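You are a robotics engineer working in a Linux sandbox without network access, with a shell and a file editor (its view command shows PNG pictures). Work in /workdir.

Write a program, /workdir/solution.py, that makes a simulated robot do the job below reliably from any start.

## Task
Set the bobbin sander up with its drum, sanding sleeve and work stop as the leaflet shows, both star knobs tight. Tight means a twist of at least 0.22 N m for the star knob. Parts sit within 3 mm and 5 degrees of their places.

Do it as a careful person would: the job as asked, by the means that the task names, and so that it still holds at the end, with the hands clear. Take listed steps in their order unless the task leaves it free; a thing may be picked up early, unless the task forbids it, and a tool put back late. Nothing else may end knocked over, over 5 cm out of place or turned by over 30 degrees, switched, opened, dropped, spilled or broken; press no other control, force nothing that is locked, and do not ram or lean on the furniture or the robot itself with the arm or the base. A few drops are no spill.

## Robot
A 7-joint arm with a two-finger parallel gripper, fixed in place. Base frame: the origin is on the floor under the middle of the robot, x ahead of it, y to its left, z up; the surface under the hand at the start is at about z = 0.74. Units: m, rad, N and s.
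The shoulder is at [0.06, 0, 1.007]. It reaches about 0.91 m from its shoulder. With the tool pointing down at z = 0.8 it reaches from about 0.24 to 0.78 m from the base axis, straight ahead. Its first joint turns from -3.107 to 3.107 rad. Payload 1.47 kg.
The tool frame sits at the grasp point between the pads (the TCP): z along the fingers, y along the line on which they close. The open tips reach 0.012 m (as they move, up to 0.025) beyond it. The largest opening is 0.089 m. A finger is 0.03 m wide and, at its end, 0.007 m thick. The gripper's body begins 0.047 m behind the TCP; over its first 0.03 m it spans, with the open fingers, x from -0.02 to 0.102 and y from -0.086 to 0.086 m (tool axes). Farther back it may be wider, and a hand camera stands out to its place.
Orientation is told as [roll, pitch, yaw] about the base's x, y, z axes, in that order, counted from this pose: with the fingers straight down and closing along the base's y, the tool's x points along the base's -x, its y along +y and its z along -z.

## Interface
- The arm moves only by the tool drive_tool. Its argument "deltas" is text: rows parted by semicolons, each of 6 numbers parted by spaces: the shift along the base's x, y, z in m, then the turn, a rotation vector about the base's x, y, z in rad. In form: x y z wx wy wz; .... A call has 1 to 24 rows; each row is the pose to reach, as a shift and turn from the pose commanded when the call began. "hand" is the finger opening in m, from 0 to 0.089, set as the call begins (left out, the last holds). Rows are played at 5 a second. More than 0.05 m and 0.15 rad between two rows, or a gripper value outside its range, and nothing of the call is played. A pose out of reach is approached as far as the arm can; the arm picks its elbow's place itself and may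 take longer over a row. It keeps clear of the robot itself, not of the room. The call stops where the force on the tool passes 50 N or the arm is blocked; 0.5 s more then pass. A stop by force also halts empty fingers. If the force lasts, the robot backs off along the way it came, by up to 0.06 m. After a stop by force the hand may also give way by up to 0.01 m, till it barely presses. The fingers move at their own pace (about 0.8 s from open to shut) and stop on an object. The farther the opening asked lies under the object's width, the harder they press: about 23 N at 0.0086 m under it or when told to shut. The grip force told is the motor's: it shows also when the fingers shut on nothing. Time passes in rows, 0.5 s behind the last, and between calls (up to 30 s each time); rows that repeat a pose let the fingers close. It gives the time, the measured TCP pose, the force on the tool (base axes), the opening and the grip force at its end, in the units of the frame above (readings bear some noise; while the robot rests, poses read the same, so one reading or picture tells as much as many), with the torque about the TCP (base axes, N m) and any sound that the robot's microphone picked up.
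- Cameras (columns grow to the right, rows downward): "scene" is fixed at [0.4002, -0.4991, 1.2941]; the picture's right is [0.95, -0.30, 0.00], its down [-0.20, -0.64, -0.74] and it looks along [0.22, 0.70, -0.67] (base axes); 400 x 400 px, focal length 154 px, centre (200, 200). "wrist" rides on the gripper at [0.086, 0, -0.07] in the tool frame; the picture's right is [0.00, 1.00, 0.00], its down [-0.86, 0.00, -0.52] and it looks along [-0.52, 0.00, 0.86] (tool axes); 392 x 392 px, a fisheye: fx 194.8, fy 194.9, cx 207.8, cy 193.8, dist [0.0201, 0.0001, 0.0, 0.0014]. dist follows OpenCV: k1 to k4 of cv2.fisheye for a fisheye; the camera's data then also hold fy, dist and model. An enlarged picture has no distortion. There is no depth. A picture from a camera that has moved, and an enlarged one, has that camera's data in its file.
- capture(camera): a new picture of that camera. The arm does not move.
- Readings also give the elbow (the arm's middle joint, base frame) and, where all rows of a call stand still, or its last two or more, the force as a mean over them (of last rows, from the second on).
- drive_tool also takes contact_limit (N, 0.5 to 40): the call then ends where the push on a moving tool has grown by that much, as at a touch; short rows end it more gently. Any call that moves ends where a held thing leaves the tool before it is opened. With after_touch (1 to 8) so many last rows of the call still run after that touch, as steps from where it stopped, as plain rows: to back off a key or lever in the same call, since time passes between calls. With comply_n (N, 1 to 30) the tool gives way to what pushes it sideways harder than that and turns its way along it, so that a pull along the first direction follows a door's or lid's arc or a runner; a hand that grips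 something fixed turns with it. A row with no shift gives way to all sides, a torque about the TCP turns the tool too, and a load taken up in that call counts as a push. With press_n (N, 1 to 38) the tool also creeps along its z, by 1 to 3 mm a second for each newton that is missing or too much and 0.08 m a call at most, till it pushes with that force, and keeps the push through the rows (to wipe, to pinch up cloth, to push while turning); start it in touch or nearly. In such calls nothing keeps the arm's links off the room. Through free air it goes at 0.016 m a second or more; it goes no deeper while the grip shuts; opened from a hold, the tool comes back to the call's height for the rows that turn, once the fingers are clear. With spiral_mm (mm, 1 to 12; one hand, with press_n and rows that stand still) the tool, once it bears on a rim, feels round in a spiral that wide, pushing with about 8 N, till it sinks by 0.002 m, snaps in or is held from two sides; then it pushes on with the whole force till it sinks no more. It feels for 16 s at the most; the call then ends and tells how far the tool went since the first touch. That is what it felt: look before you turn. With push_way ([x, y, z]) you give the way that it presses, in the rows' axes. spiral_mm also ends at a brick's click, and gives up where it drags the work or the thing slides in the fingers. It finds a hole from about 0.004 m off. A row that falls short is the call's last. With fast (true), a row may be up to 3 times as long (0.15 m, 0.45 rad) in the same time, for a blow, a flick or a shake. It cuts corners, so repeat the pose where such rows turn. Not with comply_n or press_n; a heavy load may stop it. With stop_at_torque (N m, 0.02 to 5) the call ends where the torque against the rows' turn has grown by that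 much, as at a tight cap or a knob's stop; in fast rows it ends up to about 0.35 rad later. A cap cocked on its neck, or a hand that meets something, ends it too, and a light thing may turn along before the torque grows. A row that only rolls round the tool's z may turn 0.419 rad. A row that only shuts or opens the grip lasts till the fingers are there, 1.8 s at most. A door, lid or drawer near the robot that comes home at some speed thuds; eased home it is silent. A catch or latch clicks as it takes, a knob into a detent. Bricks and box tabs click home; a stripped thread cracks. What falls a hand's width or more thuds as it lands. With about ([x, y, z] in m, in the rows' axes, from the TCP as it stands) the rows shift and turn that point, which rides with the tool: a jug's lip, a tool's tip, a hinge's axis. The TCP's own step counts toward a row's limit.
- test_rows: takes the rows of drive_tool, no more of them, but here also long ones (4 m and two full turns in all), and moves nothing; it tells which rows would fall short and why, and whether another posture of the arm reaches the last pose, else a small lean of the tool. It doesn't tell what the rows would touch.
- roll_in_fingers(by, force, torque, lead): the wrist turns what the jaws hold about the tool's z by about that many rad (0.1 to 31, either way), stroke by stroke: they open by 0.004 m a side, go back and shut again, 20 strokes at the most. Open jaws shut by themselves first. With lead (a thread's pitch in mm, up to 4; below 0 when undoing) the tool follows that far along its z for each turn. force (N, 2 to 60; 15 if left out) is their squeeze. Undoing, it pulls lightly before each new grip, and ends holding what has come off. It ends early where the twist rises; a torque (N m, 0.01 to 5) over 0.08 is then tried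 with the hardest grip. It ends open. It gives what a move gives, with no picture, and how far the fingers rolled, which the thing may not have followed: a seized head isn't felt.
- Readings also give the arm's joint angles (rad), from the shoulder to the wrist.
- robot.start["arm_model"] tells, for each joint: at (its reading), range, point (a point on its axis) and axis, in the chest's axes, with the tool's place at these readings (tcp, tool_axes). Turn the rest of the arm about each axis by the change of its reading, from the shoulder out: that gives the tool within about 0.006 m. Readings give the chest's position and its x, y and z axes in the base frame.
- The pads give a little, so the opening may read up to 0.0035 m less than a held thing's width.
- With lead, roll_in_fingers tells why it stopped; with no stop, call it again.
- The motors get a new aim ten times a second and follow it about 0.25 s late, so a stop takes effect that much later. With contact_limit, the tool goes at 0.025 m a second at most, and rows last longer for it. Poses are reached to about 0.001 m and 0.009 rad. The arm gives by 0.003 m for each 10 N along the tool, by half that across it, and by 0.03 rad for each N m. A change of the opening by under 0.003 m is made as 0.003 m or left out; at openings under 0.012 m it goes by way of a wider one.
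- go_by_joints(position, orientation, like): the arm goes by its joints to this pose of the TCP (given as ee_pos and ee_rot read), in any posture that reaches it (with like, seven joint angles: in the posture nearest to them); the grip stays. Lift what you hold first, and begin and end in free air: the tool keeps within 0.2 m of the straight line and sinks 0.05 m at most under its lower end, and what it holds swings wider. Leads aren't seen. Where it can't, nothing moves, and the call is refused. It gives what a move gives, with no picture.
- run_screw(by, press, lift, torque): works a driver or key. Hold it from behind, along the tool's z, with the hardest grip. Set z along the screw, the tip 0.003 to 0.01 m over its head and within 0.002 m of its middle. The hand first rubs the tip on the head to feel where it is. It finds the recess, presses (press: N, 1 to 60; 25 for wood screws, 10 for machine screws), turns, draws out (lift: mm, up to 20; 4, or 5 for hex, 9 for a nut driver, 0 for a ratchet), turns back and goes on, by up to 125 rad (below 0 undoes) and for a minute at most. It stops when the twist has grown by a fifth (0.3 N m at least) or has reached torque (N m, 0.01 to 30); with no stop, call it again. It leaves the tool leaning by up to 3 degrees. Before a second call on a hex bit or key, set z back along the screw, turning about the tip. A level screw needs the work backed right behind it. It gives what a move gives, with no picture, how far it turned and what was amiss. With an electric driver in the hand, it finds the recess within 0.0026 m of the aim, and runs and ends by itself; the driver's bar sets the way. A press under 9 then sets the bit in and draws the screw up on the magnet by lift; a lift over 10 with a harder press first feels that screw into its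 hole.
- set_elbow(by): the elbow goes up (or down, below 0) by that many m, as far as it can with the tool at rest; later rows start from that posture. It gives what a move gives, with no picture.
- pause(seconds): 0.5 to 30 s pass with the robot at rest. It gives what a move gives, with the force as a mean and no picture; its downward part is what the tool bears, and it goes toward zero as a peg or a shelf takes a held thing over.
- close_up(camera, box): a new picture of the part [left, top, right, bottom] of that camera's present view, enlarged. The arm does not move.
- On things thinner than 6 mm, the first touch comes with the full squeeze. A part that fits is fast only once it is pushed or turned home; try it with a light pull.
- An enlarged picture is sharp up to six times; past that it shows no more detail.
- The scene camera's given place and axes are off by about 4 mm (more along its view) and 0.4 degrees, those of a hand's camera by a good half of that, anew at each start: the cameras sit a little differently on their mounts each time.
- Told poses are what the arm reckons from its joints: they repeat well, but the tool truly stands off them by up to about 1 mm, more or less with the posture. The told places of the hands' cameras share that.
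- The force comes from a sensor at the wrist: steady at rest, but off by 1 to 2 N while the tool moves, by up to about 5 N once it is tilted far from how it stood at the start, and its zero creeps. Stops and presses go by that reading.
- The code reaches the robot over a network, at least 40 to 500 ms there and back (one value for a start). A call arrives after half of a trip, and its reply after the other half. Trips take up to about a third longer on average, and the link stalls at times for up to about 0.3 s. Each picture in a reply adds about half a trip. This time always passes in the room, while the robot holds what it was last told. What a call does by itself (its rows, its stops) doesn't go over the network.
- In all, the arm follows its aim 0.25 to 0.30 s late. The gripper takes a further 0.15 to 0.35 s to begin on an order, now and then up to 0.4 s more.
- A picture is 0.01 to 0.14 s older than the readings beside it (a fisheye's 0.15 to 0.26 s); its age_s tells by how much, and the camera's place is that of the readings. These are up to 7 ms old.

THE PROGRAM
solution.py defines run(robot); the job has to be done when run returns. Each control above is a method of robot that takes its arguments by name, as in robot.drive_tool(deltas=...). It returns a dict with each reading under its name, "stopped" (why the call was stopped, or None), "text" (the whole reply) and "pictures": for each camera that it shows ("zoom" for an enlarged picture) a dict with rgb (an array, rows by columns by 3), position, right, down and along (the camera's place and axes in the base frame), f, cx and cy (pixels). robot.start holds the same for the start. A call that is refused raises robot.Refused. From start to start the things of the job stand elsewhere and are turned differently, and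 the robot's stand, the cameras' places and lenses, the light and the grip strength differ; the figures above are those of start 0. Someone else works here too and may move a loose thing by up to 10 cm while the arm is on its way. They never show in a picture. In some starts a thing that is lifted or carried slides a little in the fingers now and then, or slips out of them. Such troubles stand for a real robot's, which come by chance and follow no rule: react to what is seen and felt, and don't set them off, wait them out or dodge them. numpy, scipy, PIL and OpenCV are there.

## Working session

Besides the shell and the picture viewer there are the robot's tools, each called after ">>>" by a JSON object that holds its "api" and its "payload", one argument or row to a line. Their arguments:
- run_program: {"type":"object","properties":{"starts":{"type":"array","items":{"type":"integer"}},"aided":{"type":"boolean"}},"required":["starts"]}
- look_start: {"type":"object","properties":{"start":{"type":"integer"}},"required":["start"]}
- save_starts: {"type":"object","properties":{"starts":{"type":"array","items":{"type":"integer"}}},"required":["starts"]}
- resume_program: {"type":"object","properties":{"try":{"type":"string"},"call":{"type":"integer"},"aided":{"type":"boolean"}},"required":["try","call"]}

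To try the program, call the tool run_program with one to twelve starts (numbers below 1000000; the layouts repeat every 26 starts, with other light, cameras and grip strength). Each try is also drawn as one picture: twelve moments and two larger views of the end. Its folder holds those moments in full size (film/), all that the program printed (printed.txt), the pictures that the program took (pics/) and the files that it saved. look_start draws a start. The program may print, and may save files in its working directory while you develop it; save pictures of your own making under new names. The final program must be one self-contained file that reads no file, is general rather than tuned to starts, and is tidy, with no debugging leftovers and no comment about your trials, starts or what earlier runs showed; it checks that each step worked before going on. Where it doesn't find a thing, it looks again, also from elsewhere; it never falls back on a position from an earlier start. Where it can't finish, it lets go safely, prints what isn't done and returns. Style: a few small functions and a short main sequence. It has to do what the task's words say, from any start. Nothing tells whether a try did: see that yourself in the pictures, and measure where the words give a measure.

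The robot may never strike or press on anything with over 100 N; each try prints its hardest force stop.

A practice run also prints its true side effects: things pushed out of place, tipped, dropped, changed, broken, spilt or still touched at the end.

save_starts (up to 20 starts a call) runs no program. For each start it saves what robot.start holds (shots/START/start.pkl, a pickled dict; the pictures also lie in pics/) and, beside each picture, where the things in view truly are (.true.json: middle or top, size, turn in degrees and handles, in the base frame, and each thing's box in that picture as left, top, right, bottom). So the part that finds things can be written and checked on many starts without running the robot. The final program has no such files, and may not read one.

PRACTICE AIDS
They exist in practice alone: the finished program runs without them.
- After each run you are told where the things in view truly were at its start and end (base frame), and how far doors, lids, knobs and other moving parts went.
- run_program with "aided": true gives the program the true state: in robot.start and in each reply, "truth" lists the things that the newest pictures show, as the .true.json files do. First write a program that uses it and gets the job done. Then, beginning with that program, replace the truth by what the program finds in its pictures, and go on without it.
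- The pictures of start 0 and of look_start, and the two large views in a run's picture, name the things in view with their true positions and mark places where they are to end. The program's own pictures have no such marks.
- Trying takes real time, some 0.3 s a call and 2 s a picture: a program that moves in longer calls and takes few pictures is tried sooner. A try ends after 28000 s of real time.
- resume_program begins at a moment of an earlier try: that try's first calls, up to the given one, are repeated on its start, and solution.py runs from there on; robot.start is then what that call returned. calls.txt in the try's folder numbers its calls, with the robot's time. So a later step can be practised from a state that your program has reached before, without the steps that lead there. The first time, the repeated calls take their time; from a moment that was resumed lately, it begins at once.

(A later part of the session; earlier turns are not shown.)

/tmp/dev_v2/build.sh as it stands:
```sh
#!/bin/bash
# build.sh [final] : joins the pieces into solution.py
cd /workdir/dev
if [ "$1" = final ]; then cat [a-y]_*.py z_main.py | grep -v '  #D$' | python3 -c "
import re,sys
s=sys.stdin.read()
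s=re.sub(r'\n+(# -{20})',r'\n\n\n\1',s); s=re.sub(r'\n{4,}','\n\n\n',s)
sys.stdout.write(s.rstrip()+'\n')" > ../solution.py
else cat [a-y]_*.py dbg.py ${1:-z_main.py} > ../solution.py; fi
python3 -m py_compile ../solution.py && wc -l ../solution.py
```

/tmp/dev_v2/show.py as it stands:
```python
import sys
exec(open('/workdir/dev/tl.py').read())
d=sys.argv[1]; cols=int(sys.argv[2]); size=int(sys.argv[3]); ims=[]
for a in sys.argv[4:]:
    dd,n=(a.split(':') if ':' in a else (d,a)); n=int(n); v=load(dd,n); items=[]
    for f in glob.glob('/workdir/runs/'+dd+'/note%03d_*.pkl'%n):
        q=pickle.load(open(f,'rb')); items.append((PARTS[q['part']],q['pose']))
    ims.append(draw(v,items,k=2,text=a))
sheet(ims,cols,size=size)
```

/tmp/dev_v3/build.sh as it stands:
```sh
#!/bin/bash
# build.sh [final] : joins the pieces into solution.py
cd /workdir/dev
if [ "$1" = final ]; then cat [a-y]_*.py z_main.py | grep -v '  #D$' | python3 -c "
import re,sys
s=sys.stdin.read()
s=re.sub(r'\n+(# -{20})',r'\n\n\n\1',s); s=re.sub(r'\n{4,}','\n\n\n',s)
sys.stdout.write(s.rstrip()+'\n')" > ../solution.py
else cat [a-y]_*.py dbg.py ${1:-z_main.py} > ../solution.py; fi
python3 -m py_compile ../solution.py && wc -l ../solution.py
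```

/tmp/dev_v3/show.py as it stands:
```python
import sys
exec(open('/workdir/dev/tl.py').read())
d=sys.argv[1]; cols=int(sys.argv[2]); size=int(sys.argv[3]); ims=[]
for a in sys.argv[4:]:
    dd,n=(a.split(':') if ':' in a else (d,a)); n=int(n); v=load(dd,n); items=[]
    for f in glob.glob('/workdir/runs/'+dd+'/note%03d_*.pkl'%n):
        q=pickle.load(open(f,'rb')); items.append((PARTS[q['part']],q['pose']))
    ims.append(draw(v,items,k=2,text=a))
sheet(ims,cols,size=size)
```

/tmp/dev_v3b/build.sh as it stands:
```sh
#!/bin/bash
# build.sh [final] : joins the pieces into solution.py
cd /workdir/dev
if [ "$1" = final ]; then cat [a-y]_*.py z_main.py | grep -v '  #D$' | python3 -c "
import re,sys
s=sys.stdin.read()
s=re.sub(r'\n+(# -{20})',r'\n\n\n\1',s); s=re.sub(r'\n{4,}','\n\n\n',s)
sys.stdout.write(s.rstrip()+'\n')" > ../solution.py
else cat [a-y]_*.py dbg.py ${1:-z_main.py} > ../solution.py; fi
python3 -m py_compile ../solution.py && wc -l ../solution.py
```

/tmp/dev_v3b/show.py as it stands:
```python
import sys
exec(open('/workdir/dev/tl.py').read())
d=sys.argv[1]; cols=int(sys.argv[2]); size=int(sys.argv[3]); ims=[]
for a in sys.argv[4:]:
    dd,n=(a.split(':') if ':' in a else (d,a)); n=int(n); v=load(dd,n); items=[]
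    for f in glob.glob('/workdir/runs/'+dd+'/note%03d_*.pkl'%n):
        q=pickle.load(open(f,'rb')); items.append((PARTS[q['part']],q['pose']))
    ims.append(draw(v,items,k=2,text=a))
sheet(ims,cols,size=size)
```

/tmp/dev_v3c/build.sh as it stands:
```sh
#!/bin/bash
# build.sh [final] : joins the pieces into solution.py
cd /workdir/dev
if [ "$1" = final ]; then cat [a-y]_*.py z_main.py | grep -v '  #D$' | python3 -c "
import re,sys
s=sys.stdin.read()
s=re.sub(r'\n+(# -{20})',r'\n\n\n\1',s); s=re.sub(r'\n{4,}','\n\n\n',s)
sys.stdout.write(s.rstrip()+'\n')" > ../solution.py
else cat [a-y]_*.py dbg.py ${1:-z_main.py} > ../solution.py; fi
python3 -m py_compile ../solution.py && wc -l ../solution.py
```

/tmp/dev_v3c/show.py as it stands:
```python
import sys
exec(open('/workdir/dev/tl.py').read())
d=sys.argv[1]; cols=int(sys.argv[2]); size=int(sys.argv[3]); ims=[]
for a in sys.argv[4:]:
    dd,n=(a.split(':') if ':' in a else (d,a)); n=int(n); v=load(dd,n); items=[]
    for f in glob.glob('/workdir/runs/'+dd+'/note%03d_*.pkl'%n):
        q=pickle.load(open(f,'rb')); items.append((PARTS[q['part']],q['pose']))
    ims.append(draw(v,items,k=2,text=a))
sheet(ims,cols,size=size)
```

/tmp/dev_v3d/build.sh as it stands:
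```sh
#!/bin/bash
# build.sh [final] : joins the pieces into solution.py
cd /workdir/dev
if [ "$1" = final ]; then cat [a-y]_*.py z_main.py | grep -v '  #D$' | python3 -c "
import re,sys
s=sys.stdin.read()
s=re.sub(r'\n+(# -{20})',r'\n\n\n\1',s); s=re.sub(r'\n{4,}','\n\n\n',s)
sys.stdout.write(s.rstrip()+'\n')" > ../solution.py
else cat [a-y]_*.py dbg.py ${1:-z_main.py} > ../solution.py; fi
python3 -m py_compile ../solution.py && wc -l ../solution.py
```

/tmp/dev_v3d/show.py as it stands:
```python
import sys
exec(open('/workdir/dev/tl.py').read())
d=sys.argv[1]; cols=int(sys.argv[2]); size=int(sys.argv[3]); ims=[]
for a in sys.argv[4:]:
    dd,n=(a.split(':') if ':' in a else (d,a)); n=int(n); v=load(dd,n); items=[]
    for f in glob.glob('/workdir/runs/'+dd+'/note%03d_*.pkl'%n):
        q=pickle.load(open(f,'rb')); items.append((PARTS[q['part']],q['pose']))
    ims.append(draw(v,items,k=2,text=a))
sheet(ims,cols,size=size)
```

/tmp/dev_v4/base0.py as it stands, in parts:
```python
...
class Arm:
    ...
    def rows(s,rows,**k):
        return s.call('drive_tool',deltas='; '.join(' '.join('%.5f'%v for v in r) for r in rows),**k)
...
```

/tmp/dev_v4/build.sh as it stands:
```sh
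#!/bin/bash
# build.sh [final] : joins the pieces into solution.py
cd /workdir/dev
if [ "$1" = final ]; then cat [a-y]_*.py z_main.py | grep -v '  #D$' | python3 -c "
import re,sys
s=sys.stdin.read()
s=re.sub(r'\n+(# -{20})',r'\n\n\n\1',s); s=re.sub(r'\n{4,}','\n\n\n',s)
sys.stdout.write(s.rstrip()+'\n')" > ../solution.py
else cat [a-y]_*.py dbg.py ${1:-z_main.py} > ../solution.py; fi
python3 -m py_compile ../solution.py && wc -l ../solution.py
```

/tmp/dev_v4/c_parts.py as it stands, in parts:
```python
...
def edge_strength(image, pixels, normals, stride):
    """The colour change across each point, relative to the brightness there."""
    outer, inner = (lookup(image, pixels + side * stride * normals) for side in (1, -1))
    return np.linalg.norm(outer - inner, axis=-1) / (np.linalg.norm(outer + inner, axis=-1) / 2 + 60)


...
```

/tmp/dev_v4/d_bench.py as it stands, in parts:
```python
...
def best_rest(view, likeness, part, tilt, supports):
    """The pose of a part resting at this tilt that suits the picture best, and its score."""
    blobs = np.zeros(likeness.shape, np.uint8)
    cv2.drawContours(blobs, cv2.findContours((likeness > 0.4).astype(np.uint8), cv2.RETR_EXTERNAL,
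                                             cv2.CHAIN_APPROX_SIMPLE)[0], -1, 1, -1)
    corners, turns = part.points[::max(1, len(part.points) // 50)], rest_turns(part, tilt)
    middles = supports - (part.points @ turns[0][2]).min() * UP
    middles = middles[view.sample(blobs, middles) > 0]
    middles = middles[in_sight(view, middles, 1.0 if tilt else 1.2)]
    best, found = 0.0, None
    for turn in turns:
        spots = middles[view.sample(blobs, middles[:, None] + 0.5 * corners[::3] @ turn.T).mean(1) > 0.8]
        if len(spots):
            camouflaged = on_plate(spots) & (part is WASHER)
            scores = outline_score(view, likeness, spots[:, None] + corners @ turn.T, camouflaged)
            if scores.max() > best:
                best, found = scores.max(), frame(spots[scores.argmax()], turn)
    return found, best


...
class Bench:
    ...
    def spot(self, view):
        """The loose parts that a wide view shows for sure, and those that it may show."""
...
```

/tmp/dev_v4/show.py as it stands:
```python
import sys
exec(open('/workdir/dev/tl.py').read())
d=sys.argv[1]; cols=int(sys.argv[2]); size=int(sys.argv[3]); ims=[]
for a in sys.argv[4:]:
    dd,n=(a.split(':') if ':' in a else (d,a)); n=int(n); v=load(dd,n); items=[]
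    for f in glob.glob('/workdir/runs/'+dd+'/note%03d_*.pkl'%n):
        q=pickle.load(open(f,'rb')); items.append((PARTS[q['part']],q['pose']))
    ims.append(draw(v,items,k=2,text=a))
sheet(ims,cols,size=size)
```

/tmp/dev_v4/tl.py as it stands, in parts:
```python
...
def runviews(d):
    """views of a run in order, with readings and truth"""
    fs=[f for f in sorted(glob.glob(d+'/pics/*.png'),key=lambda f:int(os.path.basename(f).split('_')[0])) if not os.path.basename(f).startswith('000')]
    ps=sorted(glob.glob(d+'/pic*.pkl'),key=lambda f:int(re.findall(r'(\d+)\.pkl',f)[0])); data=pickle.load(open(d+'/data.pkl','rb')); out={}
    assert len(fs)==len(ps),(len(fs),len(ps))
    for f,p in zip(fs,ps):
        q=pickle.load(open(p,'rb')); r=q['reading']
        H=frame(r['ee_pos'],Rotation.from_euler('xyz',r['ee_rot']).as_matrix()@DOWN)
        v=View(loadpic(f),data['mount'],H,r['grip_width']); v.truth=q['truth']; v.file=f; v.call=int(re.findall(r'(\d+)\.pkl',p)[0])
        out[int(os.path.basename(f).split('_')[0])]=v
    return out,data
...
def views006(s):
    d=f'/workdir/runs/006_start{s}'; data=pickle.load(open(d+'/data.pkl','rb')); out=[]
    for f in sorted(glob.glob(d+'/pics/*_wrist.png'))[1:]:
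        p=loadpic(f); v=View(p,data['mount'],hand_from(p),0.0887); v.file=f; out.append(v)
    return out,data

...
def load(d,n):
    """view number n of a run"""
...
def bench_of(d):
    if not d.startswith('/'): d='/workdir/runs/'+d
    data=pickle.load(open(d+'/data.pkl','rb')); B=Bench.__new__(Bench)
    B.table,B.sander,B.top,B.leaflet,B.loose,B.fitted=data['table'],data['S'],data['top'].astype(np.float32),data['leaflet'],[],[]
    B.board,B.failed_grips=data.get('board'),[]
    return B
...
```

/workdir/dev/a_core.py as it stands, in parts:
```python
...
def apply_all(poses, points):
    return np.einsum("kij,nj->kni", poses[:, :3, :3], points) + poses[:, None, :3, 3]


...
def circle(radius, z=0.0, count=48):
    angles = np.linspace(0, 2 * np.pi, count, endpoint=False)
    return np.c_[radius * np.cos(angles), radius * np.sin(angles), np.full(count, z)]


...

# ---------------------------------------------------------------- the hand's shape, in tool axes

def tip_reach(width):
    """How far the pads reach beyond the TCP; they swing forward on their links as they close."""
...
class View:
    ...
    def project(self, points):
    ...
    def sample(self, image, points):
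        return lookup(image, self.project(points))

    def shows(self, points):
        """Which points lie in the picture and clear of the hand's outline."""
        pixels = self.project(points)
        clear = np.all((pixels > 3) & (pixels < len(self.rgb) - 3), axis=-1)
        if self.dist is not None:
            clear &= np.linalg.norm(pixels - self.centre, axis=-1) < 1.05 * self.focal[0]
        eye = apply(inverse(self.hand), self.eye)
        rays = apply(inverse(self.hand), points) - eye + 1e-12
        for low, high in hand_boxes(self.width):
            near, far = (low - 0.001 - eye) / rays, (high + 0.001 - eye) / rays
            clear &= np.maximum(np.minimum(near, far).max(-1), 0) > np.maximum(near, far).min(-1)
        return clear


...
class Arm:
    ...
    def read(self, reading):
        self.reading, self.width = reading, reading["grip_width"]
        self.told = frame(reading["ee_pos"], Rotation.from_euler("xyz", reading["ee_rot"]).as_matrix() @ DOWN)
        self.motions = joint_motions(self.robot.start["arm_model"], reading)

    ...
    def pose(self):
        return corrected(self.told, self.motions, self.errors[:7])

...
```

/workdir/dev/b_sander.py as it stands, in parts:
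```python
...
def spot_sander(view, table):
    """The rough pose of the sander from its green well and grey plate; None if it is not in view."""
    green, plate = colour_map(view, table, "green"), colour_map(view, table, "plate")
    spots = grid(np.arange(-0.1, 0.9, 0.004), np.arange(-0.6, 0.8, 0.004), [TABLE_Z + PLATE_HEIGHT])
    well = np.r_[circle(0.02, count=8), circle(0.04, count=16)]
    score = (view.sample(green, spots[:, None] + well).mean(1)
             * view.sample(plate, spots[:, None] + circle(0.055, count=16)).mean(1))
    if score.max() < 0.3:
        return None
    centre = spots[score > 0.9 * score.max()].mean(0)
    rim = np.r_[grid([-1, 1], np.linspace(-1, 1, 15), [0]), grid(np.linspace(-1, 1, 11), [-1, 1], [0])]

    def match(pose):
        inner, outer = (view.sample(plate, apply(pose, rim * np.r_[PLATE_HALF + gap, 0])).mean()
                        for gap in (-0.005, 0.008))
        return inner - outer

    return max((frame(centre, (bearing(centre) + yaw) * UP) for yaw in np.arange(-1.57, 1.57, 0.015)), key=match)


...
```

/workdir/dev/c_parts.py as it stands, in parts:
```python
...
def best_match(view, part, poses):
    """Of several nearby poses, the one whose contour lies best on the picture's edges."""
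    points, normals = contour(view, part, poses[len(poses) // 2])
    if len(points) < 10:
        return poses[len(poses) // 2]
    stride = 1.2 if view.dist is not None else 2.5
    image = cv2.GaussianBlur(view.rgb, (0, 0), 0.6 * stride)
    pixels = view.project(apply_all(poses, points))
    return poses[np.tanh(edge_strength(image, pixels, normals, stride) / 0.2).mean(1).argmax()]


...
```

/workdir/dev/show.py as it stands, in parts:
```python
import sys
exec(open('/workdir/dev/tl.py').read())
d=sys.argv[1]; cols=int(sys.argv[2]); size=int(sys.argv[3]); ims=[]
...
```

```bash
cd /workdir; cp -r dev /tmp/dev_v5a; python3 - <<'E'
def sub(f,a,b):
    s=open(f).read(); assert s.count(a)==1,(f,a,s.count(a)); open(f,'w').write(s.replace(a,b))
sub('dev/a_core.py','''    def shows(self, points):''','''    def mean_round(self, image, spots, pattern):
        """For each spot, an image's mean on a pattern of points round it."""
        return sum(self.sample(image, spots + offset) for offset in pattern) / len(pattern)

    def shows(self, points):''')
sub('dev/a_core.py','''

# ---------------------------------------------------------------- the hand's shape, in tool axes''','''

def batches(rows, size=256):
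    """The rows of a large search a few at a time, which keeps its memory small."""
    return (rows[first:first + size] for first in range(0, len(rows), size))


# ---------------------------------------------------------------- the hand's shape, in tool axes''')
sub('dev/b_sander.py','''    score = (view.sample(green, spots[:, None] + well).mean(1)
             * view.sample(plate, spots[:, None] + circle(0.055, count=16)).mean(1))
''','''    score = view.mean_round(green, spots, well) * view.mean_round(plate, spots, circle(0.055, count=16))
''')
sub('dev/c_parts.py','''    pixels = view.project(apply_all(poses, points))
    return poses[np.tanh(edge_strength(image, pixels, normals, stride) / 0.2).mean(1).argmax()]
''','''    scores = [np.tanh(edge_strength(image, view.project(apply_all(some, points)), normals, stride) / 0.2).mean(1)
              for some in batches(poses)]
    return poses[np.concatenate(scores).argmax()]
''')
sub('dev/d_bench.py','''        spots = middles[view.sample(blobs, middles[:, None] + 0.5 * corners[::3] @ turn.T).mean(1) > 0.8]
        if len(spots):
''','''        for spots in batches(middles[view.mean_round(blobs, middles, 0.5 * corners[::3] @ turn.T) > 0.8]):
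''')
E
python3 /tmp/mem.py /workdir/dev 066_start104; python3 /tmp/mem.py /tmp/dev_v5a 066_start100 | head -9;  python3 /tmp/mem.py /workdir/dev 066_start100 | head -9
```

```text
imports (98, 101)
views (125, 125)
table peak MB 0 rss (126, 126) 0.0 s
spot_sander peak MB 12 rss (127, 142) 0.6 s
calibrate peak MB 12 rss (132, 142) 6.5 s
bench peak MB 21 rss (137, 158) 2.1 s
spot peak MB 19 rss (138, 158) 4.2 s
spot peak MB 19 rss (149, 158) 6.6 s
spot peak MB 19 rss (143, 158) 3.0 s
hold lower washer peak MB 41 rss (144, 180) 1.1 s
hold throat ring peak MB 42 rss (148, 180) 0.7 s
hold rubber drum peak MB 42 rss (169, 180) 0.8 s
hold sanding sleeve peak MB 42 rss (163, 180) 0.7 s
hold upper washer peak MB 42 rss (163, 183) 0.7 s
hold spindle's star knob peak MB 42 rss (163, 183) 0.3 s
hold work stop peak MB 43 rss (163, 183) 0.4 s
by_outline peak MB 9 rss (163, 183) 4.1 s
imports (98, 101)
views (121, 121)
table peak MB 0 rss (122, 121) 0.0 s
spot_sander peak MB 211 rss (143, 353) 0.9 s
calibrate peak MB 211 rss (149, 353) 8.3 s
bench peak MB 21 rss (153, 353) 1.8 s
spot peak MB 562 rss (197, 693) 6.3 s
spot peak MB 779 rss (146, 916) 8.8 s
spot peak MB 225 rss (146, 916) 2.9 s
imports (98, 101)
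views (121, 121)
table peak MB 0 rss (121, 121) 0.0 s
spot_sander peak MB 12 rss (121, 137) 0.6 s
calibrate peak MB 12 rss (127, 137) 8.4 s
bench peak MB 21 rss (136, 152) 2.8 s
spot peak MB 18 rss (140, 152) 6.2 s
spot peak MB 19 rss (140, 153) 5.0 s
spot peak MB 18 rss (140, 153) 2.5 sTraceback (most recent call last):
  File "/tmp/mem.py", line 20, in <module>
    step('hold '+st.name,lambda:choose_hold(B,B.known(st.part)[0],st))
    ~~~~^^^^^^^^^^^^^^^^^^^^^^^^^^^^^^^^^^^^^^^^^^^^^^^^^^^^^^^^^^^^^^
  File "/tmp/mem.py", line 12, in step
    tracemalloc.reset_peak(); t=time.process_time(); r=f(); print(name,'peak MB',tracemalloc.get_traced_memory()[1]>>20,'rss',rss(),round(time.process_time()-t,1),'s',flush=True); return r
                                                            ~~~~~^^^^^^^^^^^^^^^^^^^^^^^^^^^^^^^^^^^^^^^^^^^^^^^^^^^^^^^^^^^^^^^^^^^^^^^^^^^^^^^^^^^^^^^^^^^^^^^^^^^^^^^^^^^^^^^^^
BrokenPipeError: [Errno 32] Broken pipe
Exception ignored on flushing sys.stdout:
BrokenPipeError: [Errno 32] Broken pipe
Traceback (most recent call last):
  File "/tmp/mem.py", line 20, in <module>
    step('hold '+st.name,lambda:choose_hold(B,B.known(st.part)[0],st))
    ~~~~^^^^^^^^^^^^^^^^^^^^^^^^^^^^^^^^^^^^^^^^^^^^^^^^^^^^^^^^^^^^^^
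  File "/tmp/mem.py", line 12, in step
    tracemalloc.reset_peak(); t=time.process_time(); r=f(); print(name,'peak MB',tracemalloc.get_traced_memory()[1]>>20,'rss',rss(),round(time.process_time()-t,1),'s',flush=True); return r
                                                            ~~~~~^^^^^^^^^^^^^^^^^^^^^^^^^^^^^^^^^^^^^^^^^^^^^^^^^^^^^^^^^^^^^^^^^^^^^^^^^^^^^^^^^^^^^^^^^^^^^^^^^^^^^^^^^^^^^^^^^
BrokenPipeError: [Errno 32] Broken pipe
Exception ignored on flushing sys.stdout:
BrokenPipeError: [Errno 32] Broken pipe
```

```bash
cd /workdir; cat > /tmp/same.py <<'E'
import sys
exec(open('/workdir/dev/tl.py').read().replace('/workdir/dev',sys.argv[1]))
import hashlib
for d in ('066_start104','066_start102','066_start67'):
    B=bench_of(d); ns=sorted(int(re.findall(r'pic(\d+)',f)[0]) for f in glob.glob('/workdir/runs/'+d+'/pic*.pkl'))
    out=[]
    for n in ns[7:11]:
        v=load(d,n); a,b=B.spot(v); out+=[np.round(t.pose[:3,3],4).tolist() for t in a+b]
        s=spot_sander(v,B.table); out.append(None if s is None else np.round(s[:3,3],4).tolist())
    print(d,len(out),hashlib.md5(str(out).encode()).hexdigest()[:8])
E
python3 /tmp/same.py /tmp/dev_v5a; python3 /tmp/same.py /workdir/dev
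for s in 67 102 108; do echo == $s; grep -v -E '^\s+#|spot|NOTE' runs/066_start$s/log.txt | grep -B3 'TROUBLE the star knob is not' | cut -c1-190; done
```

```text
066_start104 26 65624690
066_start102 25 035e117e
066_start67 25 e102ee26
066_start104 26 65624690
066_start102 25 035e117e
066_start67 25 e102ee26
== 67
    close star knob @303 [0.5099 0.3484 0.7535] q=1.00 tilt=[ 0. -0.] | true [0.51, 0.349, 0.753] tilt 0 yaw 110.0 err=[-0.1 -0.6  0.5]
    hold star knob 0.0 [ 0.569   0.659   0.7758  1.2646  0.0001 -0.0001] (0.056,) 0.156
    between star knob @310 [0.5063 0.3459 0.7535] q=0.02 tilt=[ 0. -0.] | true [0.567, 0.335, 0.753] tilt 0 yaw 110.0 err=[-60.7  10.9   0.5]
TROUBLE the star knob is not seen between the fingers
== 102
    close star knob @259 [ 0.3528 -0.0104  0.7535] q=0.99 tilt=[-0. -0.] | true [0.354, -0.011, 0.753] tilt 0 yaw 40.0 err=[-1.2  0.6  0.5]
    hold star knob 0.0 [ 0.293  -0.0356  0.7758 -0.3215 -0.     -0.0003] (0.056,) 0.431
    between star knob @266 [ 0.3527 -0.0109  0.7535] q=0.01 tilt=[-0. -0.] | true [0.375, 0.076, 0.753] tilt 0 yaw 45.0 err=[-22.3 -86.9   0.5]
TROUBLE the star knob is not seen between the fingers
== 108
    close star knob @248 [ 0.343  -0.3003  0.7535] q=0.94 tilt=[-0. -0.] | true [0.343, -0.3, 0.753] tilt 0 yaw 113.0 err=[-0.  -0.3  0.5]
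    hold star knob 0.0 [ 0.4126 -0.8151  0.7758 -0.3668  0.     -0.0002] (0.056,) 0.312
    between star knob @257 [ 0.3424 -0.3008  0.7535] q=0.00 tilt=[-0. -0.] | true [0.292, -0.322, 0.756] tilt 63 yaw 114.0 err=[50.4 21.2 -2.5]
TROUBLE the star knob is not seen between the fingers
```

```bash
cd /workdir; awk '/close star knob @248/,/TROUBLE/' runs/066_start108/log.txt | grep -v spot | cut -c1-210; ls runs/066_start108/pic24* runs/066_start108/pic25*; python3 dev/show.py 066_start108 4 400 247 248 256 257
```

```text
    close star knob @248 [ 0.343  -0.3003  0.7535] q=0.94 tilt=[-0. -0.] | true [0.343, -0.3, 0.753] tilt 0 yaw 113.0 err=[-0.  -0.3  0.5]
    hold star knob 0.0 [ 0.4126 -0.8151  0.7758 -0.3668  0.     -0.0002] (0.056,) 0.312
  #249 drive {'hand': 0.089, 'n': 9} t=444.7 p=[0.3695, -0.3263, 1.1005] r=[0.0, 0.702, 2.33] F=[0.1, -0.5, -1.1] T=[-0.02, -0.07, 0.02] w=0.0883 g=0.0 J=[-0.3, -0.6, -0.5, 2.5, -0.6, 0.6, 0.4] 
  #250 go_by {} t=446.2 p=[0.3489, -0.3056, 1.0994] r=[0.0, 0.354, 2.328] F=[-0.1, -0.4, 0.2] T=[0.05, 0.0, 0.01] w=0.0883 g=0.1 J=[-0.9, -0.5, 0.0, 2.2, 0.0, 1.0, -0.0] 
  #251 drive {'hand': 0.089, 'n': 14} t=449.6 p=[0.343, -0.2994, 0.8753] r=[-0.003, 0.0, 1.966] F=[0.2, -0.3, 0.6] T=[0.05, 0.02, -0.01] w=0.0883 g=0.1 J=[-0.9, -0.1, 0.1, 2.4, 0.0, 0.8, 0.4] 
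  #252 drive {'hand': 0.056, 'n': 6} t=452.0 p=[0.343, -0.2994, 0.8754] r=[-0.003, 0.0, 1.966] F=[0.2, -0.1, 0.5] T=[0.02, 0.02, 0.0] w=0.0557 g=0.1 J=[-0.9, -0.1, 0.1, 2.4, 0.0, 0.8, 0.4] mean force: [0.18, -0
  #253 drive {'contact_limit': 4, 'n': 4} t=456.5 p=[0.3436, -0.3004, 0.7757] r=[0.007, -0.002, 1.957] F=[0.1, -0.1, 0.5] T=[0.02, 0.0, 0.0] w=0.0557 g=0.0 J=[-0.9, 0.2, 0.1, 2.5, -0.0, 0.5, 0.4] 
  #254 pause {'seconds': 0.5} t=457.6 p=[0.3437, -0.3005, 0.7762] r=[0.005, -0.002, 1.956] F=[0.0, 0.1, 0.5] T=[-0.02, 0.0, 0.0] w=0.0557 g=0.2 J=[-0.9, 0.2, 0.1, 2.5, -0.0, 0.5, 0.4] mean force: [-0.08, -0.05,
  #255 pause {'seconds': 0.5} t=458.6 p=[0.3437, -0.3005, 0.7761] r=[0.007, -0.002, 1.956] F=[0.0, 0.1, 0.7] T=[-0.01, 0.0, 0.0] w=0.0557 g=0.1 J=[-0.9, 0.2, 0.1, 2.5, -0.0, 0.5, 0.4] mean force: [-0.12, -0.03,
  #256 capture
  #257 close_up
    between star knob @257 [ 0.3424 -0.3008  0.7535] q=0.00 tilt=[-0. -0.] | true [0.292, -0.322, 0.756] tilt 63 yaw 114.0 err=[50.4 21.2 -2.5]
TROUBLE the star knob is not seen between the fingers
runs/066_start108/pic242.pkl
runs/066_start108/pic243.pkl
runs/066_start108/pic247.pkl
runs/066_start108/pic248.pkl
runs/066_start108/pic256.pkl
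runs/066_start108/pic257.pkl
runs/066_start108/pic259.pkl
```

View /tmp/a.png

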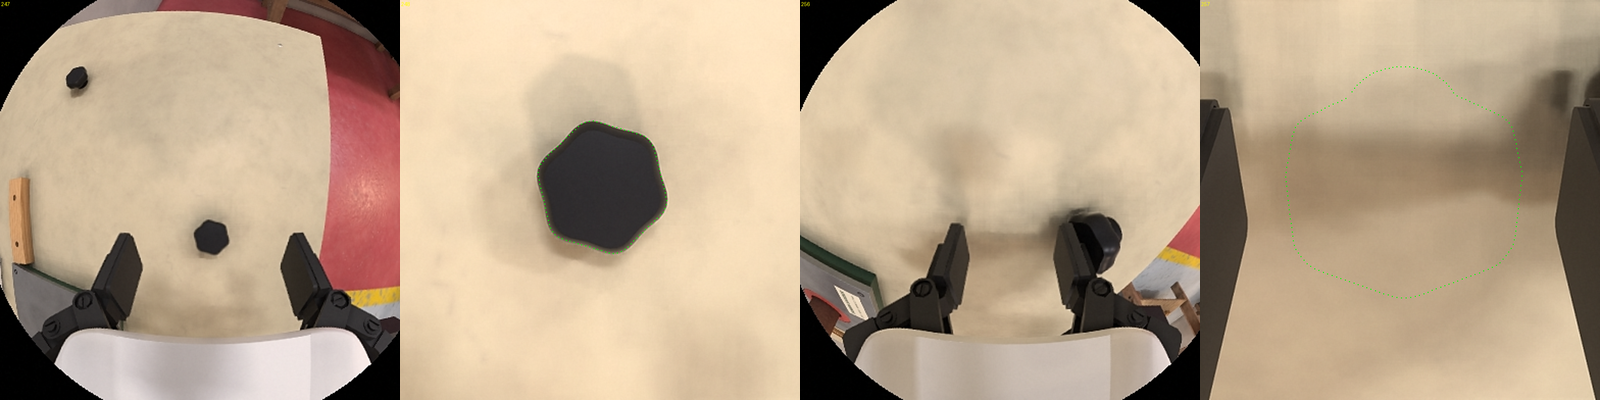

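```bash
cd /workdir; dev/build.sh; rm -rf runs/0[0-2]*/pic*.pkl
```

```text
1719 ../solution.py
```

>>> {"api": "run_program", "payload": {
  "starts": [100,106,110,111,112,113,114,115,116,117,118,119],
  "aided": true
}}

```text
start 100: the program ran to its end; ended at 1132 s after 458 calls; force stops 0; side effects: none; picture: runs/067_start100/film.png
truly, at the start (base frame, m): drum washer middle [0.422, 0.356, 0.765], turned -101.0 degrees; throat ring middle [0.509, 0.295, 0.766], turned -101.0 degrees; rubber drum middle [0.628, -0.391, 0.785], turned 171.0 degrees; sanding sleeve middle [0.375, -0.071, 0.785], turned -162.0 degrees; drum washer middle [0.406, 0.269, 0.765], turned -101.0 degrees; work stop middle [0.64, -0.16, 0.751], turned 95.0 degrees; star knob middle [0.616, -0.301, 0.753], turned 85.0 degrees; star knob middle [0.307, -0.201, 0.753], turned -178.0 degrees
truly, at the end (base frame, m): drum washer middle [0.554, 0.06, 0.849], turned -119.0 degrees; throat ring middle [0.554, 0.06, 0.762], turned -161.0 degrees; sanding sleeve middle [0.555, 0.06, 0.801], turned -153.0 degrees; work stop middle [0.554, 0.161, 0.777], turned 90.0 degrees; star knob middle [0.517, 0.16, 0.801], turned 133.0 degrees; star knob middle [0.555, 0.06, 0.865], turned 159.0 degrees; parts board middle [0.467, 0.303, 0.753], turned -101.0 degrees; leaflet middle [0.841, 0.154, 0.873], turned -90.0 degrees
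Trying again, as the star knob is not seen between the fingers.
The sander is set up.

start 106: the program ran to its end; ended at 1177 s after 440 calls; force stops 0; side effects: none; picture: runs/067_start106/film.png
truly, at the start (base frame, m): drum washer middle [0.482, 0.308, 0.765], turned -84.0 degrees; throat ring middle [0.582, 0.274, 0.766], turned -84.0 degrees; rubber drum middle [0.493, -0.353, 0.785], turned -114.0 degrees; sanding sleeve middle [0.58, -0.323, 0.785], turned 146.0 degrees; drum washer middle [0.49, 0.22, 0.765], turned -84.0 degrees; work stop middle [0.558, -0.209, 0.751], turned -61.0 degrees; star knob middle [0.698, -0.247, 0.753], turned 90.0 degrees; star knob middle [0.4, -0.198, 0.753], turned 94.0 degrees; parts board middle [0.54, 0.27, 0.753], turned -84.0 degrees
truly, at the end (base frame, m): drum washer middle [0.605, 0.011, 0.849], turned -105.0 degrees; throat ring middle [0.606, 0.009, 0.762], turned -138.0 degrees; sanding sleeve middle [0.605, 0.011, 0.801], turned 168.0 degrees; work stop middle [0.606, 0.111, 0.777], turned -90.0 degrees; star knob middle [0.605, 0.01, 0.865], turned 95.0 degrees; star knob middle [0.567, 0.11, 0.801], turned 133.0 degrees; parts board middle [0.54, 0.27, 0.753], turned -84.0 degrees; leaflet middle [0.88, -0.046, 0.873], turned -81.0 degrees
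The sander is set up.

start 110: the program ran to its end; ended at 1147 s after 481 calls; force stops 0; side effects: none; picture: runs/067_start110/film.png
truly, at the start (base frame, m): drum washer middle [0.258, 0.61, 0.765], turned -30.0 degrees; throat ring middle [0.345, 0.671, 0.766], turned -30.0 degrees; rubber drum middle [0.704, 0.164, 0.785], turned 116.0 degrees; sanding sleeve middle [0.783, 0.25, 0.785], turned 48.0 degrees; drum washer middle [0.334, 0.565, 0.765], turned -30.0 degrees; work stop middle [0.611, 0.296, 0.751], turned -50.0 degrees; star knob middle [0.729, 0.09, 0.753], turned 153.0 degrees; star knob middle [0.484, 0.146, 0.753], turned 18.0 degrees
truly, at the end (base frame, m): drum washer middle [0.491, 0.435, 0.849], turned -57.0 degrees; throat ring middle [0.491, 0.435, 0.762], turned -15.0 degrees; sanding sleeve middle [0.492, 0.435, 0.801], turned 77.0 degrees; work stop middle [0.421, 0.506, 0.777], turned -45.0 degrees; star knob middle [0.491, 0.435, 0.865], turned 146.0 degrees; star knob middle [0.394, 0.479, 0.801], turned 59.0 degrees; parts board middle [0.324, 0.635, 0.753], turned -30.0 degrees; leaflet middle [0.708, 0.625, 0.873], turned -46.0 degrees
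Trying again, as the work stop needs another hold.
The sander is set up.

start 111: the program ran to its end; ended at 3680 s after 1477 calls; force stops 0; side effects: none; picture: runs/067_start111/film.png
truly, at the start (base frame, m): drum washer middle [0.577, 0.403, 0.765], turned -65.0 degrees; throat ring middle [0.684, 0.404, 0.766], turned -65.0 degrees; rubber drum middle [0.596, -0.152, 0.785], turned -95.0 degrees; sanding sleeve middle [0.488, -0.298, 0.785], turned 107.0 degrees; drum washer middle [0.614, 0.323, 0.765], turned -65.0 degrees; work stop middle [0.447, -0.11, 0.751], turned 136.0 degrees; star knob middle [0.691, -0.223, 0.753], turned -161.0 degrees; star knob middle [0.288, -0.181, 0.753], turned 106.0 degrees
truly, at the end (base frame, m): throat ring middle [0.555, 0.11, 0.762], turned -98.0 degrees; sanding sleeve middle [0.555, 0.11, 0.801], turned 158.0 degrees; drum washer middle [0.555, 0.11, 0.849], turned 20.0 degrees; work stop middle [0.555, 0.211, 0.777], turned -90.0 degrees; star knob middle [0.555, 0.11, 0.865], turned -126.0 degrees; star knob middle [0.517, 0.21, 0.801], turned 136.0 degrees; parts board middle [0.645, 0.386, 0.753], turned -65.0 degrees; leaflet middle [0.831, 0.048, 0.873], turned -93.0 degrees
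Trying again, as the washer slipped out of the fingers.
Trying again, as no washer is seen.
Trying again, as the washer is not seen clearly.
Trying again, as the washer is not seen clearly.
Trying again, as the washer is not seen clearly.
Trying again, as the washer is not seen clearly.
Trying again, as the washer is not seen clearly.
Trying again, as the washer is not seen clearly.
Trying again, as the washer is not seen clearly.
Trying again, as the washer is not seen clearly.
Trying again, as the washer is not seen clearly.
Trying again, as the washer is not seen clearly.
Trying again, as the washer is not seen clearly.
Trying again, as the work stop slipped out of the fingers.
Trying again, as the work stop slipped out of the fingers.
The sander is set up.

start 112: the program ran to its end; ended at 1129 s after 460 calls; force stops 0; side effects: none; picture: runs/067_start112/film.png
truly, at the start (base frame, m): drum washer middle [0.5, 0.276, 0.765], turned -82.0 degrees; throat ring middle [0.602, 0.245, 0.766], turned -82.0 degrees; rubber drum middle [0.557, -0.431, 0.785], turned 165.0 degrees; sanding sleeve middle [0.413, -0.076, 0.785], turned -109.0 degrees; drum washer middle [0.512, 0.189, 0.765], turned -82.0 degrees; work stop middle [0.5, -0.247, 0.751], turned -100.0 degrees; star knob middle [0.517, -0.326, 0.753], turned 109.0 degrees; star knob middle [0.693, -0.292, 0.753], turned 160.0 degrees
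truly, at the end (base frame, m): throat ring middle [0.605, -0.04, 0.762], turned -141.0 degrees; sanding sleeve middle [0.605, -0.04, 0.801], turned -96.0 degrees; drum washer middle [0.605, -0.039, 0.849], turned -124.0 degrees; work stop middle [0.606, 0.061, 0.777], turned -90.0 degrees; star knob middle [0.567, 0.06, 0.801], turned 110.0 degrees; star knob middle [0.605, -0.04, 0.865], turned 148.0 degrees; parts board middle [0.56, 0.24, 0.753], turned -82.0 degrees; leaflet middle [0.868, 0.03, 0.873], turned -106.0 degrees
Trying again, as the sanding sleeve slipped out of the fingers.
The sander is set up.

start 113: the program ran to its end; ended at 1213 s after 450 calls; force stops 0; side effects: none; picture: runs/067_start113/film.png
truly, at the start (base frame, m): drum washer middle [0.422, 0.42, 0.765], turned -111.0 degrees; throat ring middle [0.497, 0.344, 0.766], turned -111.0 degrees; rubber drum middle [0.412, -0.108, 0.785], turned 93.0 degrees; sanding sleeve middle [0.682, -0.099, 0.785], turned 153.0 degrees; drum washer middle [0.39, 0.338, 0.765], turned -111.0 degrees; work stop middle [0.544, -0.09, 0.751], turned 77.0 degrees; star knob middle [0.582, -0.171, 0.753], turned -9.0 degrees; star knob middle [0.362, 0.071, 0.753], turned -122.0 degrees
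truly, at the end (base frame, m): drum washer middle [0.555, 0.11, 0.849], turned -165.0 degrees; throat ring middle [0.555, 0.11, 0.762], turned -143.0 degrees; sanding sleeve middle [0.555, 0.11, 0.801], turned 167.0 degrees; work stop middle [0.554, 0.211, 0.777], turned 90.0 degrees; star knob middle [0.555, 0.11, 0.865], turned -73.0 degrees; star knob middle [0.517, 0.21, 0.801], turned -107.0 degrees; parts board middle [0.457, 0.36, 0.753], turned -111.0 degrees; leaflet middle [0.776, 0.187, 0.873], turned -94.0 degrees
The sander is set up.

start 114: the program ran to its end; ended at 1819 s after 817 calls; force stops 0; side effects: none; picture: runs/067_start114/film.png
truly, at the start (base frame, m): drum washer middle [0.048, 0.662, 0.765], turned -39.0 degrees; throat ring middle [0.143, 0.71, 0.766], turned -39.0 degrees; rubber drum middle [0.322, 0.198, 0.785], turned -121.0 degrees; sanding sleeve middle [0.631, 0.413, 0.785], turned -40.0 degrees; drum washer middle [0.117, 0.607, 0.765], turned -39.0 degrees; work stop middle [0.262, 0.334, 0.751], turned -127.0 degrees; star knob middle [0.463, 0.237, 0.753], turned 164.0 degrees; star knob middle [0.76, 0.461, 0.753], turned -45.0 degrees; parts board middle [0.117, 0.677, 0.753], turned -39.0 degrees
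truly, at the end (base frame, m): drum washer middle [0.048, 0.662, 0.765], turned -39.0 degrees; throat ring middle [0.373, 0.557, 0.77], turned -71.0 degrees; rubber drum middle [0.322, 0.198, 0.785], turned -121.0 degrees; sanding sleeve middle [0.631, 0.413, 0.785], turned -40.0 degrees; drum washer middle [0.386, 0.541, 0.753], turned -110.0 degrees; work stop middle [0.262, 0.334, 0.751], turned -127.0 degrees; star knob middle [0.463, 0.237, 0.753], turned 164.0 degrees; star knob middle [0.76, 0.461, 0.753], turned -45.0 degrees; parts board middle [0.117, 0.677, 0.753], turned -39.0 degrees
Trying again, as the throat ring slipped out of the fingers.
Trying again, as no throat ring is seen.
Trying again, as no throat ring is seen.
Trying again, as no throat ring is seen.
Trying again, as no throat ring is seen.
Trying again, as no throat ring is seen.
Trying again, as no throat ring is seen.
Trying again, as the throat ring slipped out of the fingers.
Trying again, as no throat ring is seen.
Trying again, as no throat ring is seen.
Trying again, as no throat ring is seen.
Trying again, as no throat ring is seen.
Trying again, as no throat ring is seen.
Trying again, as no throat ring is seen.
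Trying again, as no throat ring is seen.
Trying again, as no throat ring is seen.
Trying again, as the throat ring slipped out of the fingers.
Trying again, as no throat ring is seen.
Trying again, as no throat ring is seen.
Trying again, as no throat ring is seen.
Stopped, as the throat ring could not be fitted. Not done: throat ring, rubber drum, sanding sleeve, upper washer, spindle's star knob, work stop, stud's star knob

start 115: the program ran to its end; ended at 1100 s after 436 calls; force stops 0; side effects: none; picture: runs/067_start115/film.png
truly, at the start (base frame, m): drum washer middle [0.583, 0.537, 0.765], turned -113.0 degrees; throat ring middle [0.654, 0.459, 0.766], turned -113.0 degrees; rubber drum middle [0.716, -0.053, 0.785], turned 76.0 degrees; sanding sleeve middle [0.6, -0.26, 0.785], turned 13.0 degrees; drum washer middle [0.548, 0.457, 0.765], turned -113.0 degrees; work stop middle [0.423, -0.166, 0.751], turned -138.0 degrees; star knob middle [0.546, 0.036, 0.753], turned 161.0 degrees; star knob middle [0.325, 0.036, 0.753], turned -75.0 degrees
truly, at the end (base frame, m): drum washer middle [0.555, 0.21, 0.849], turned -125.0 degrees; throat ring middle [0.555, 0.21, 0.762], turned -151.0 degrees; sanding sleeve middle [0.555, 0.21, 0.801], turned 64.0 degrees; work stop middle [0.555, 0.311, 0.777], turned -90.0 degrees; star knob middle [0.555, 0.21, 0.865], turned -130.0 degrees; star knob middle [0.517, 0.31, 0.801], turned -27.0 degrees; parts board middle [0.615, 0.475, 0.753], turned -113.0 degrees; leaflet middle [0.855, 0.255, 0.873], turned -89.0 degrees
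The sander is set up.

start 116: the program ran to its end; ended at 1090 s after 423 calls; force stops 0; side effects: none; picture: runs/067_start116/film.png
truly, at the start (base frame, m): drum washer middle [0.595, 0.404, 0.765], turned -89.0 degrees; throat ring middle [0.693, 0.361, 0.766], turned -89.0 degrees; rubber drum middle [0.587, -0.12, 0.785], turned 179.0 degrees; sanding sleeve middle [0.533, -0.252, 0.785], turned -104.0 degrees; drum washer middle [0.596, 0.316, 0.765], turned -89.0 degrees; work stop middle [0.368, -0.192, 0.751], turned 132.0 degrees; star knob middle [0.41, -0.343, 0.753], turned -77.0 degrees; star knob middle [0.716, -0.231, 0.753], turned -149.0 degrees; parts board middle [0.65, 0.361, 0.753], turned -89.0 degrees
truly, at the end (base frame, m): drum washer middle [0.605, 0.06, 0.849], turned -111.0 degrees; throat ring middle [0.605, 0.06, 0.762], turned -120.0 degrees; sanding sleeve middle [0.605, 0.06, 0.801], turned -75.0 degrees; work stop middle [0.605, 0.161, 0.777], turned 90.0 degrees; star knob middle [0.567, 0.16, 0.801], turned -45.0 degrees; star knob middle [0.605, 0.06, 0.865], turned -149.0 degrees; parts board middle [0.65, 0.361, 0.753], turned -89.0 degrees; leaflet middle [0.889, 0.076, 0.873], turned -80.0 degrees
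The sander is set up.

start 117: the program ran to its end; ended at 1268 s after 447 calls; force stops 0; side effects: none; picture: runs/067_start117/film.png
truly, at the start (base frame, m): drum washer middle [0.522, 0.401, 0.765], turned -59.0 degrees; throat ring middle [0.627, 0.413, 0.766], turned -59.0 degrees; rubber drum middle [0.727, -0.236, 0.785], turned 34.0 degrees; sanding sleeve middle [0.275, -0.207, 0.785], turned -146.0 degrees; drum washer middle [0.567, 0.326, 0.765], turned -59.0 degrees; work stop middle [0.439, -0.129, 0.751], turned 171.0 degrees; star knob middle [0.514, -0.283, 0.753], turned 108.0 degrees; star knob middle [0.564, -0.092, 0.753], turned -142.0 degrees
truly, at the end (base frame, m): drum washer middle [0.555, 0.111, 0.849], turned -103.0 degrees; throat ring middle [0.555, 0.11, 0.762], turned -100.0 degrees; sanding sleeve middle [0.555, 0.11, 0.801], turned -86.0 degrees; work stop middle [0.555, 0.21, 0.777], turned -90.0 degrees; star knob middle [0.517, 0.21, 0.801], turned 133.0 degrees; star knob middle [0.555, 0.11, 0.865], turned -125.0 degrees; parts board middle [0.591, 0.391, 0.753], turned -59.0 degrees; leaflet middle [0.824, 0.151, 0.873], turned -91.0 degrees
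The sander is set up.

start 118: the program ran to its end; ended at 1186 s after 490 calls; force stops 0; side effects: none; picture: runs/067_start118/film.png
truly, at the start (base frame, m): drum washer middle [0.447, 0.309, 0.765], turned -62.0 degrees; throat ring middle [0.554, 0.315, 0.766], turned -62.0 degrees; rubber drum middle [0.487, -0.21, 0.785], turned 77.0 degrees; sanding sleeve middle [0.765, -0.288, 0.785], turned -62.0 degrees; drum washer middle [0.488, 0.231, 0.765], turned -62.0 degrees; work stop middle [0.648, -0.162, 0.751], turned 86.0 degrees; star knob middle [0.459, -0.054, 0.753], turned -96.0 degrees; star knob middle [0.345, -0.222, 0.753], turned -84.0 degrees; parts board middle [0.516, 0.296, 0.753], turned -62.0 degrees
truly, at the end (base frame, m): drum washer middle [0.605, 0.01, 0.849], turned -132.0 degrees; throat ring middle [0.605, 0.011, 0.762], turned -112.0 degrees; sanding sleeve middle [0.605, 0.01, 0.801], turned -41.0 degrees; work stop middle [0.604, 0.111, 0.777], turned 91.0 degrees; star knob middle [0.605, 0.01, 0.865], turned -146.0 degrees; star knob middle [0.567, 0.11, 0.801], turned -47.0 degrees; parts board middle [0.516, 0.296, 0.753], turned -62.0 degrees; leaflet middle [0.866, 0.102, 0.873], turned -98.0 degrees
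Trying again, as the work stop had to be drawn clear.
Trying again, as the star knob is not seen between the fingers.
The sander is set up.

start 119: the program ran to its end; ended at 1249 s after 466 calls; force stops 0; side effects: none; picture: runs/067_start119/film.png
truly, at the start (base frame, m): drum washer middle [0.136, 0.648, 0.765], turned -45.0 degrees; throat ring middle [0.236, 0.684, 0.766], turned -45.0 degrees; rubber drum middle [0.474, 0.168, 0.785], turned -70.0 degrees; sanding sleeve middle [0.657, 0.221, 0.785], turned -95.0 degrees; drum washer middle [0.198, 0.585, 0.765], turned -45.0 degrees; work stop middle [0.618, 0.393, 0.751], turned -137.0 degrees; star knob middle [0.51, 0.349, 0.753], turned 110.0 degrees; star knob middle [0.752, 0.157, 0.753], turned -137.0 degrees
truly, at the end (base frame, m): drum washer middle [0.456, 0.541, 0.849], turned -81.0 degrees; throat ring middle [0.456, 0.541, 0.762], turned -36.0 degrees; sanding sleeve middle [0.455, 0.541, 0.801], turned -70.0 degrees; work stop middle [0.385, 0.612, 0.777], turned -45.0 degrees; star knob middle [0.456, 0.541, 0.865], turned 9.0 degrees; star knob middle [0.359, 0.585, 0.801], turned -61.0 degrees; parts board middle [0.206, 0.654, 0.753], turned -45.0 degrees; leaflet middle [0.605, 0.732, 0.873], turned -32.0 degrees
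The sander is set up.
```

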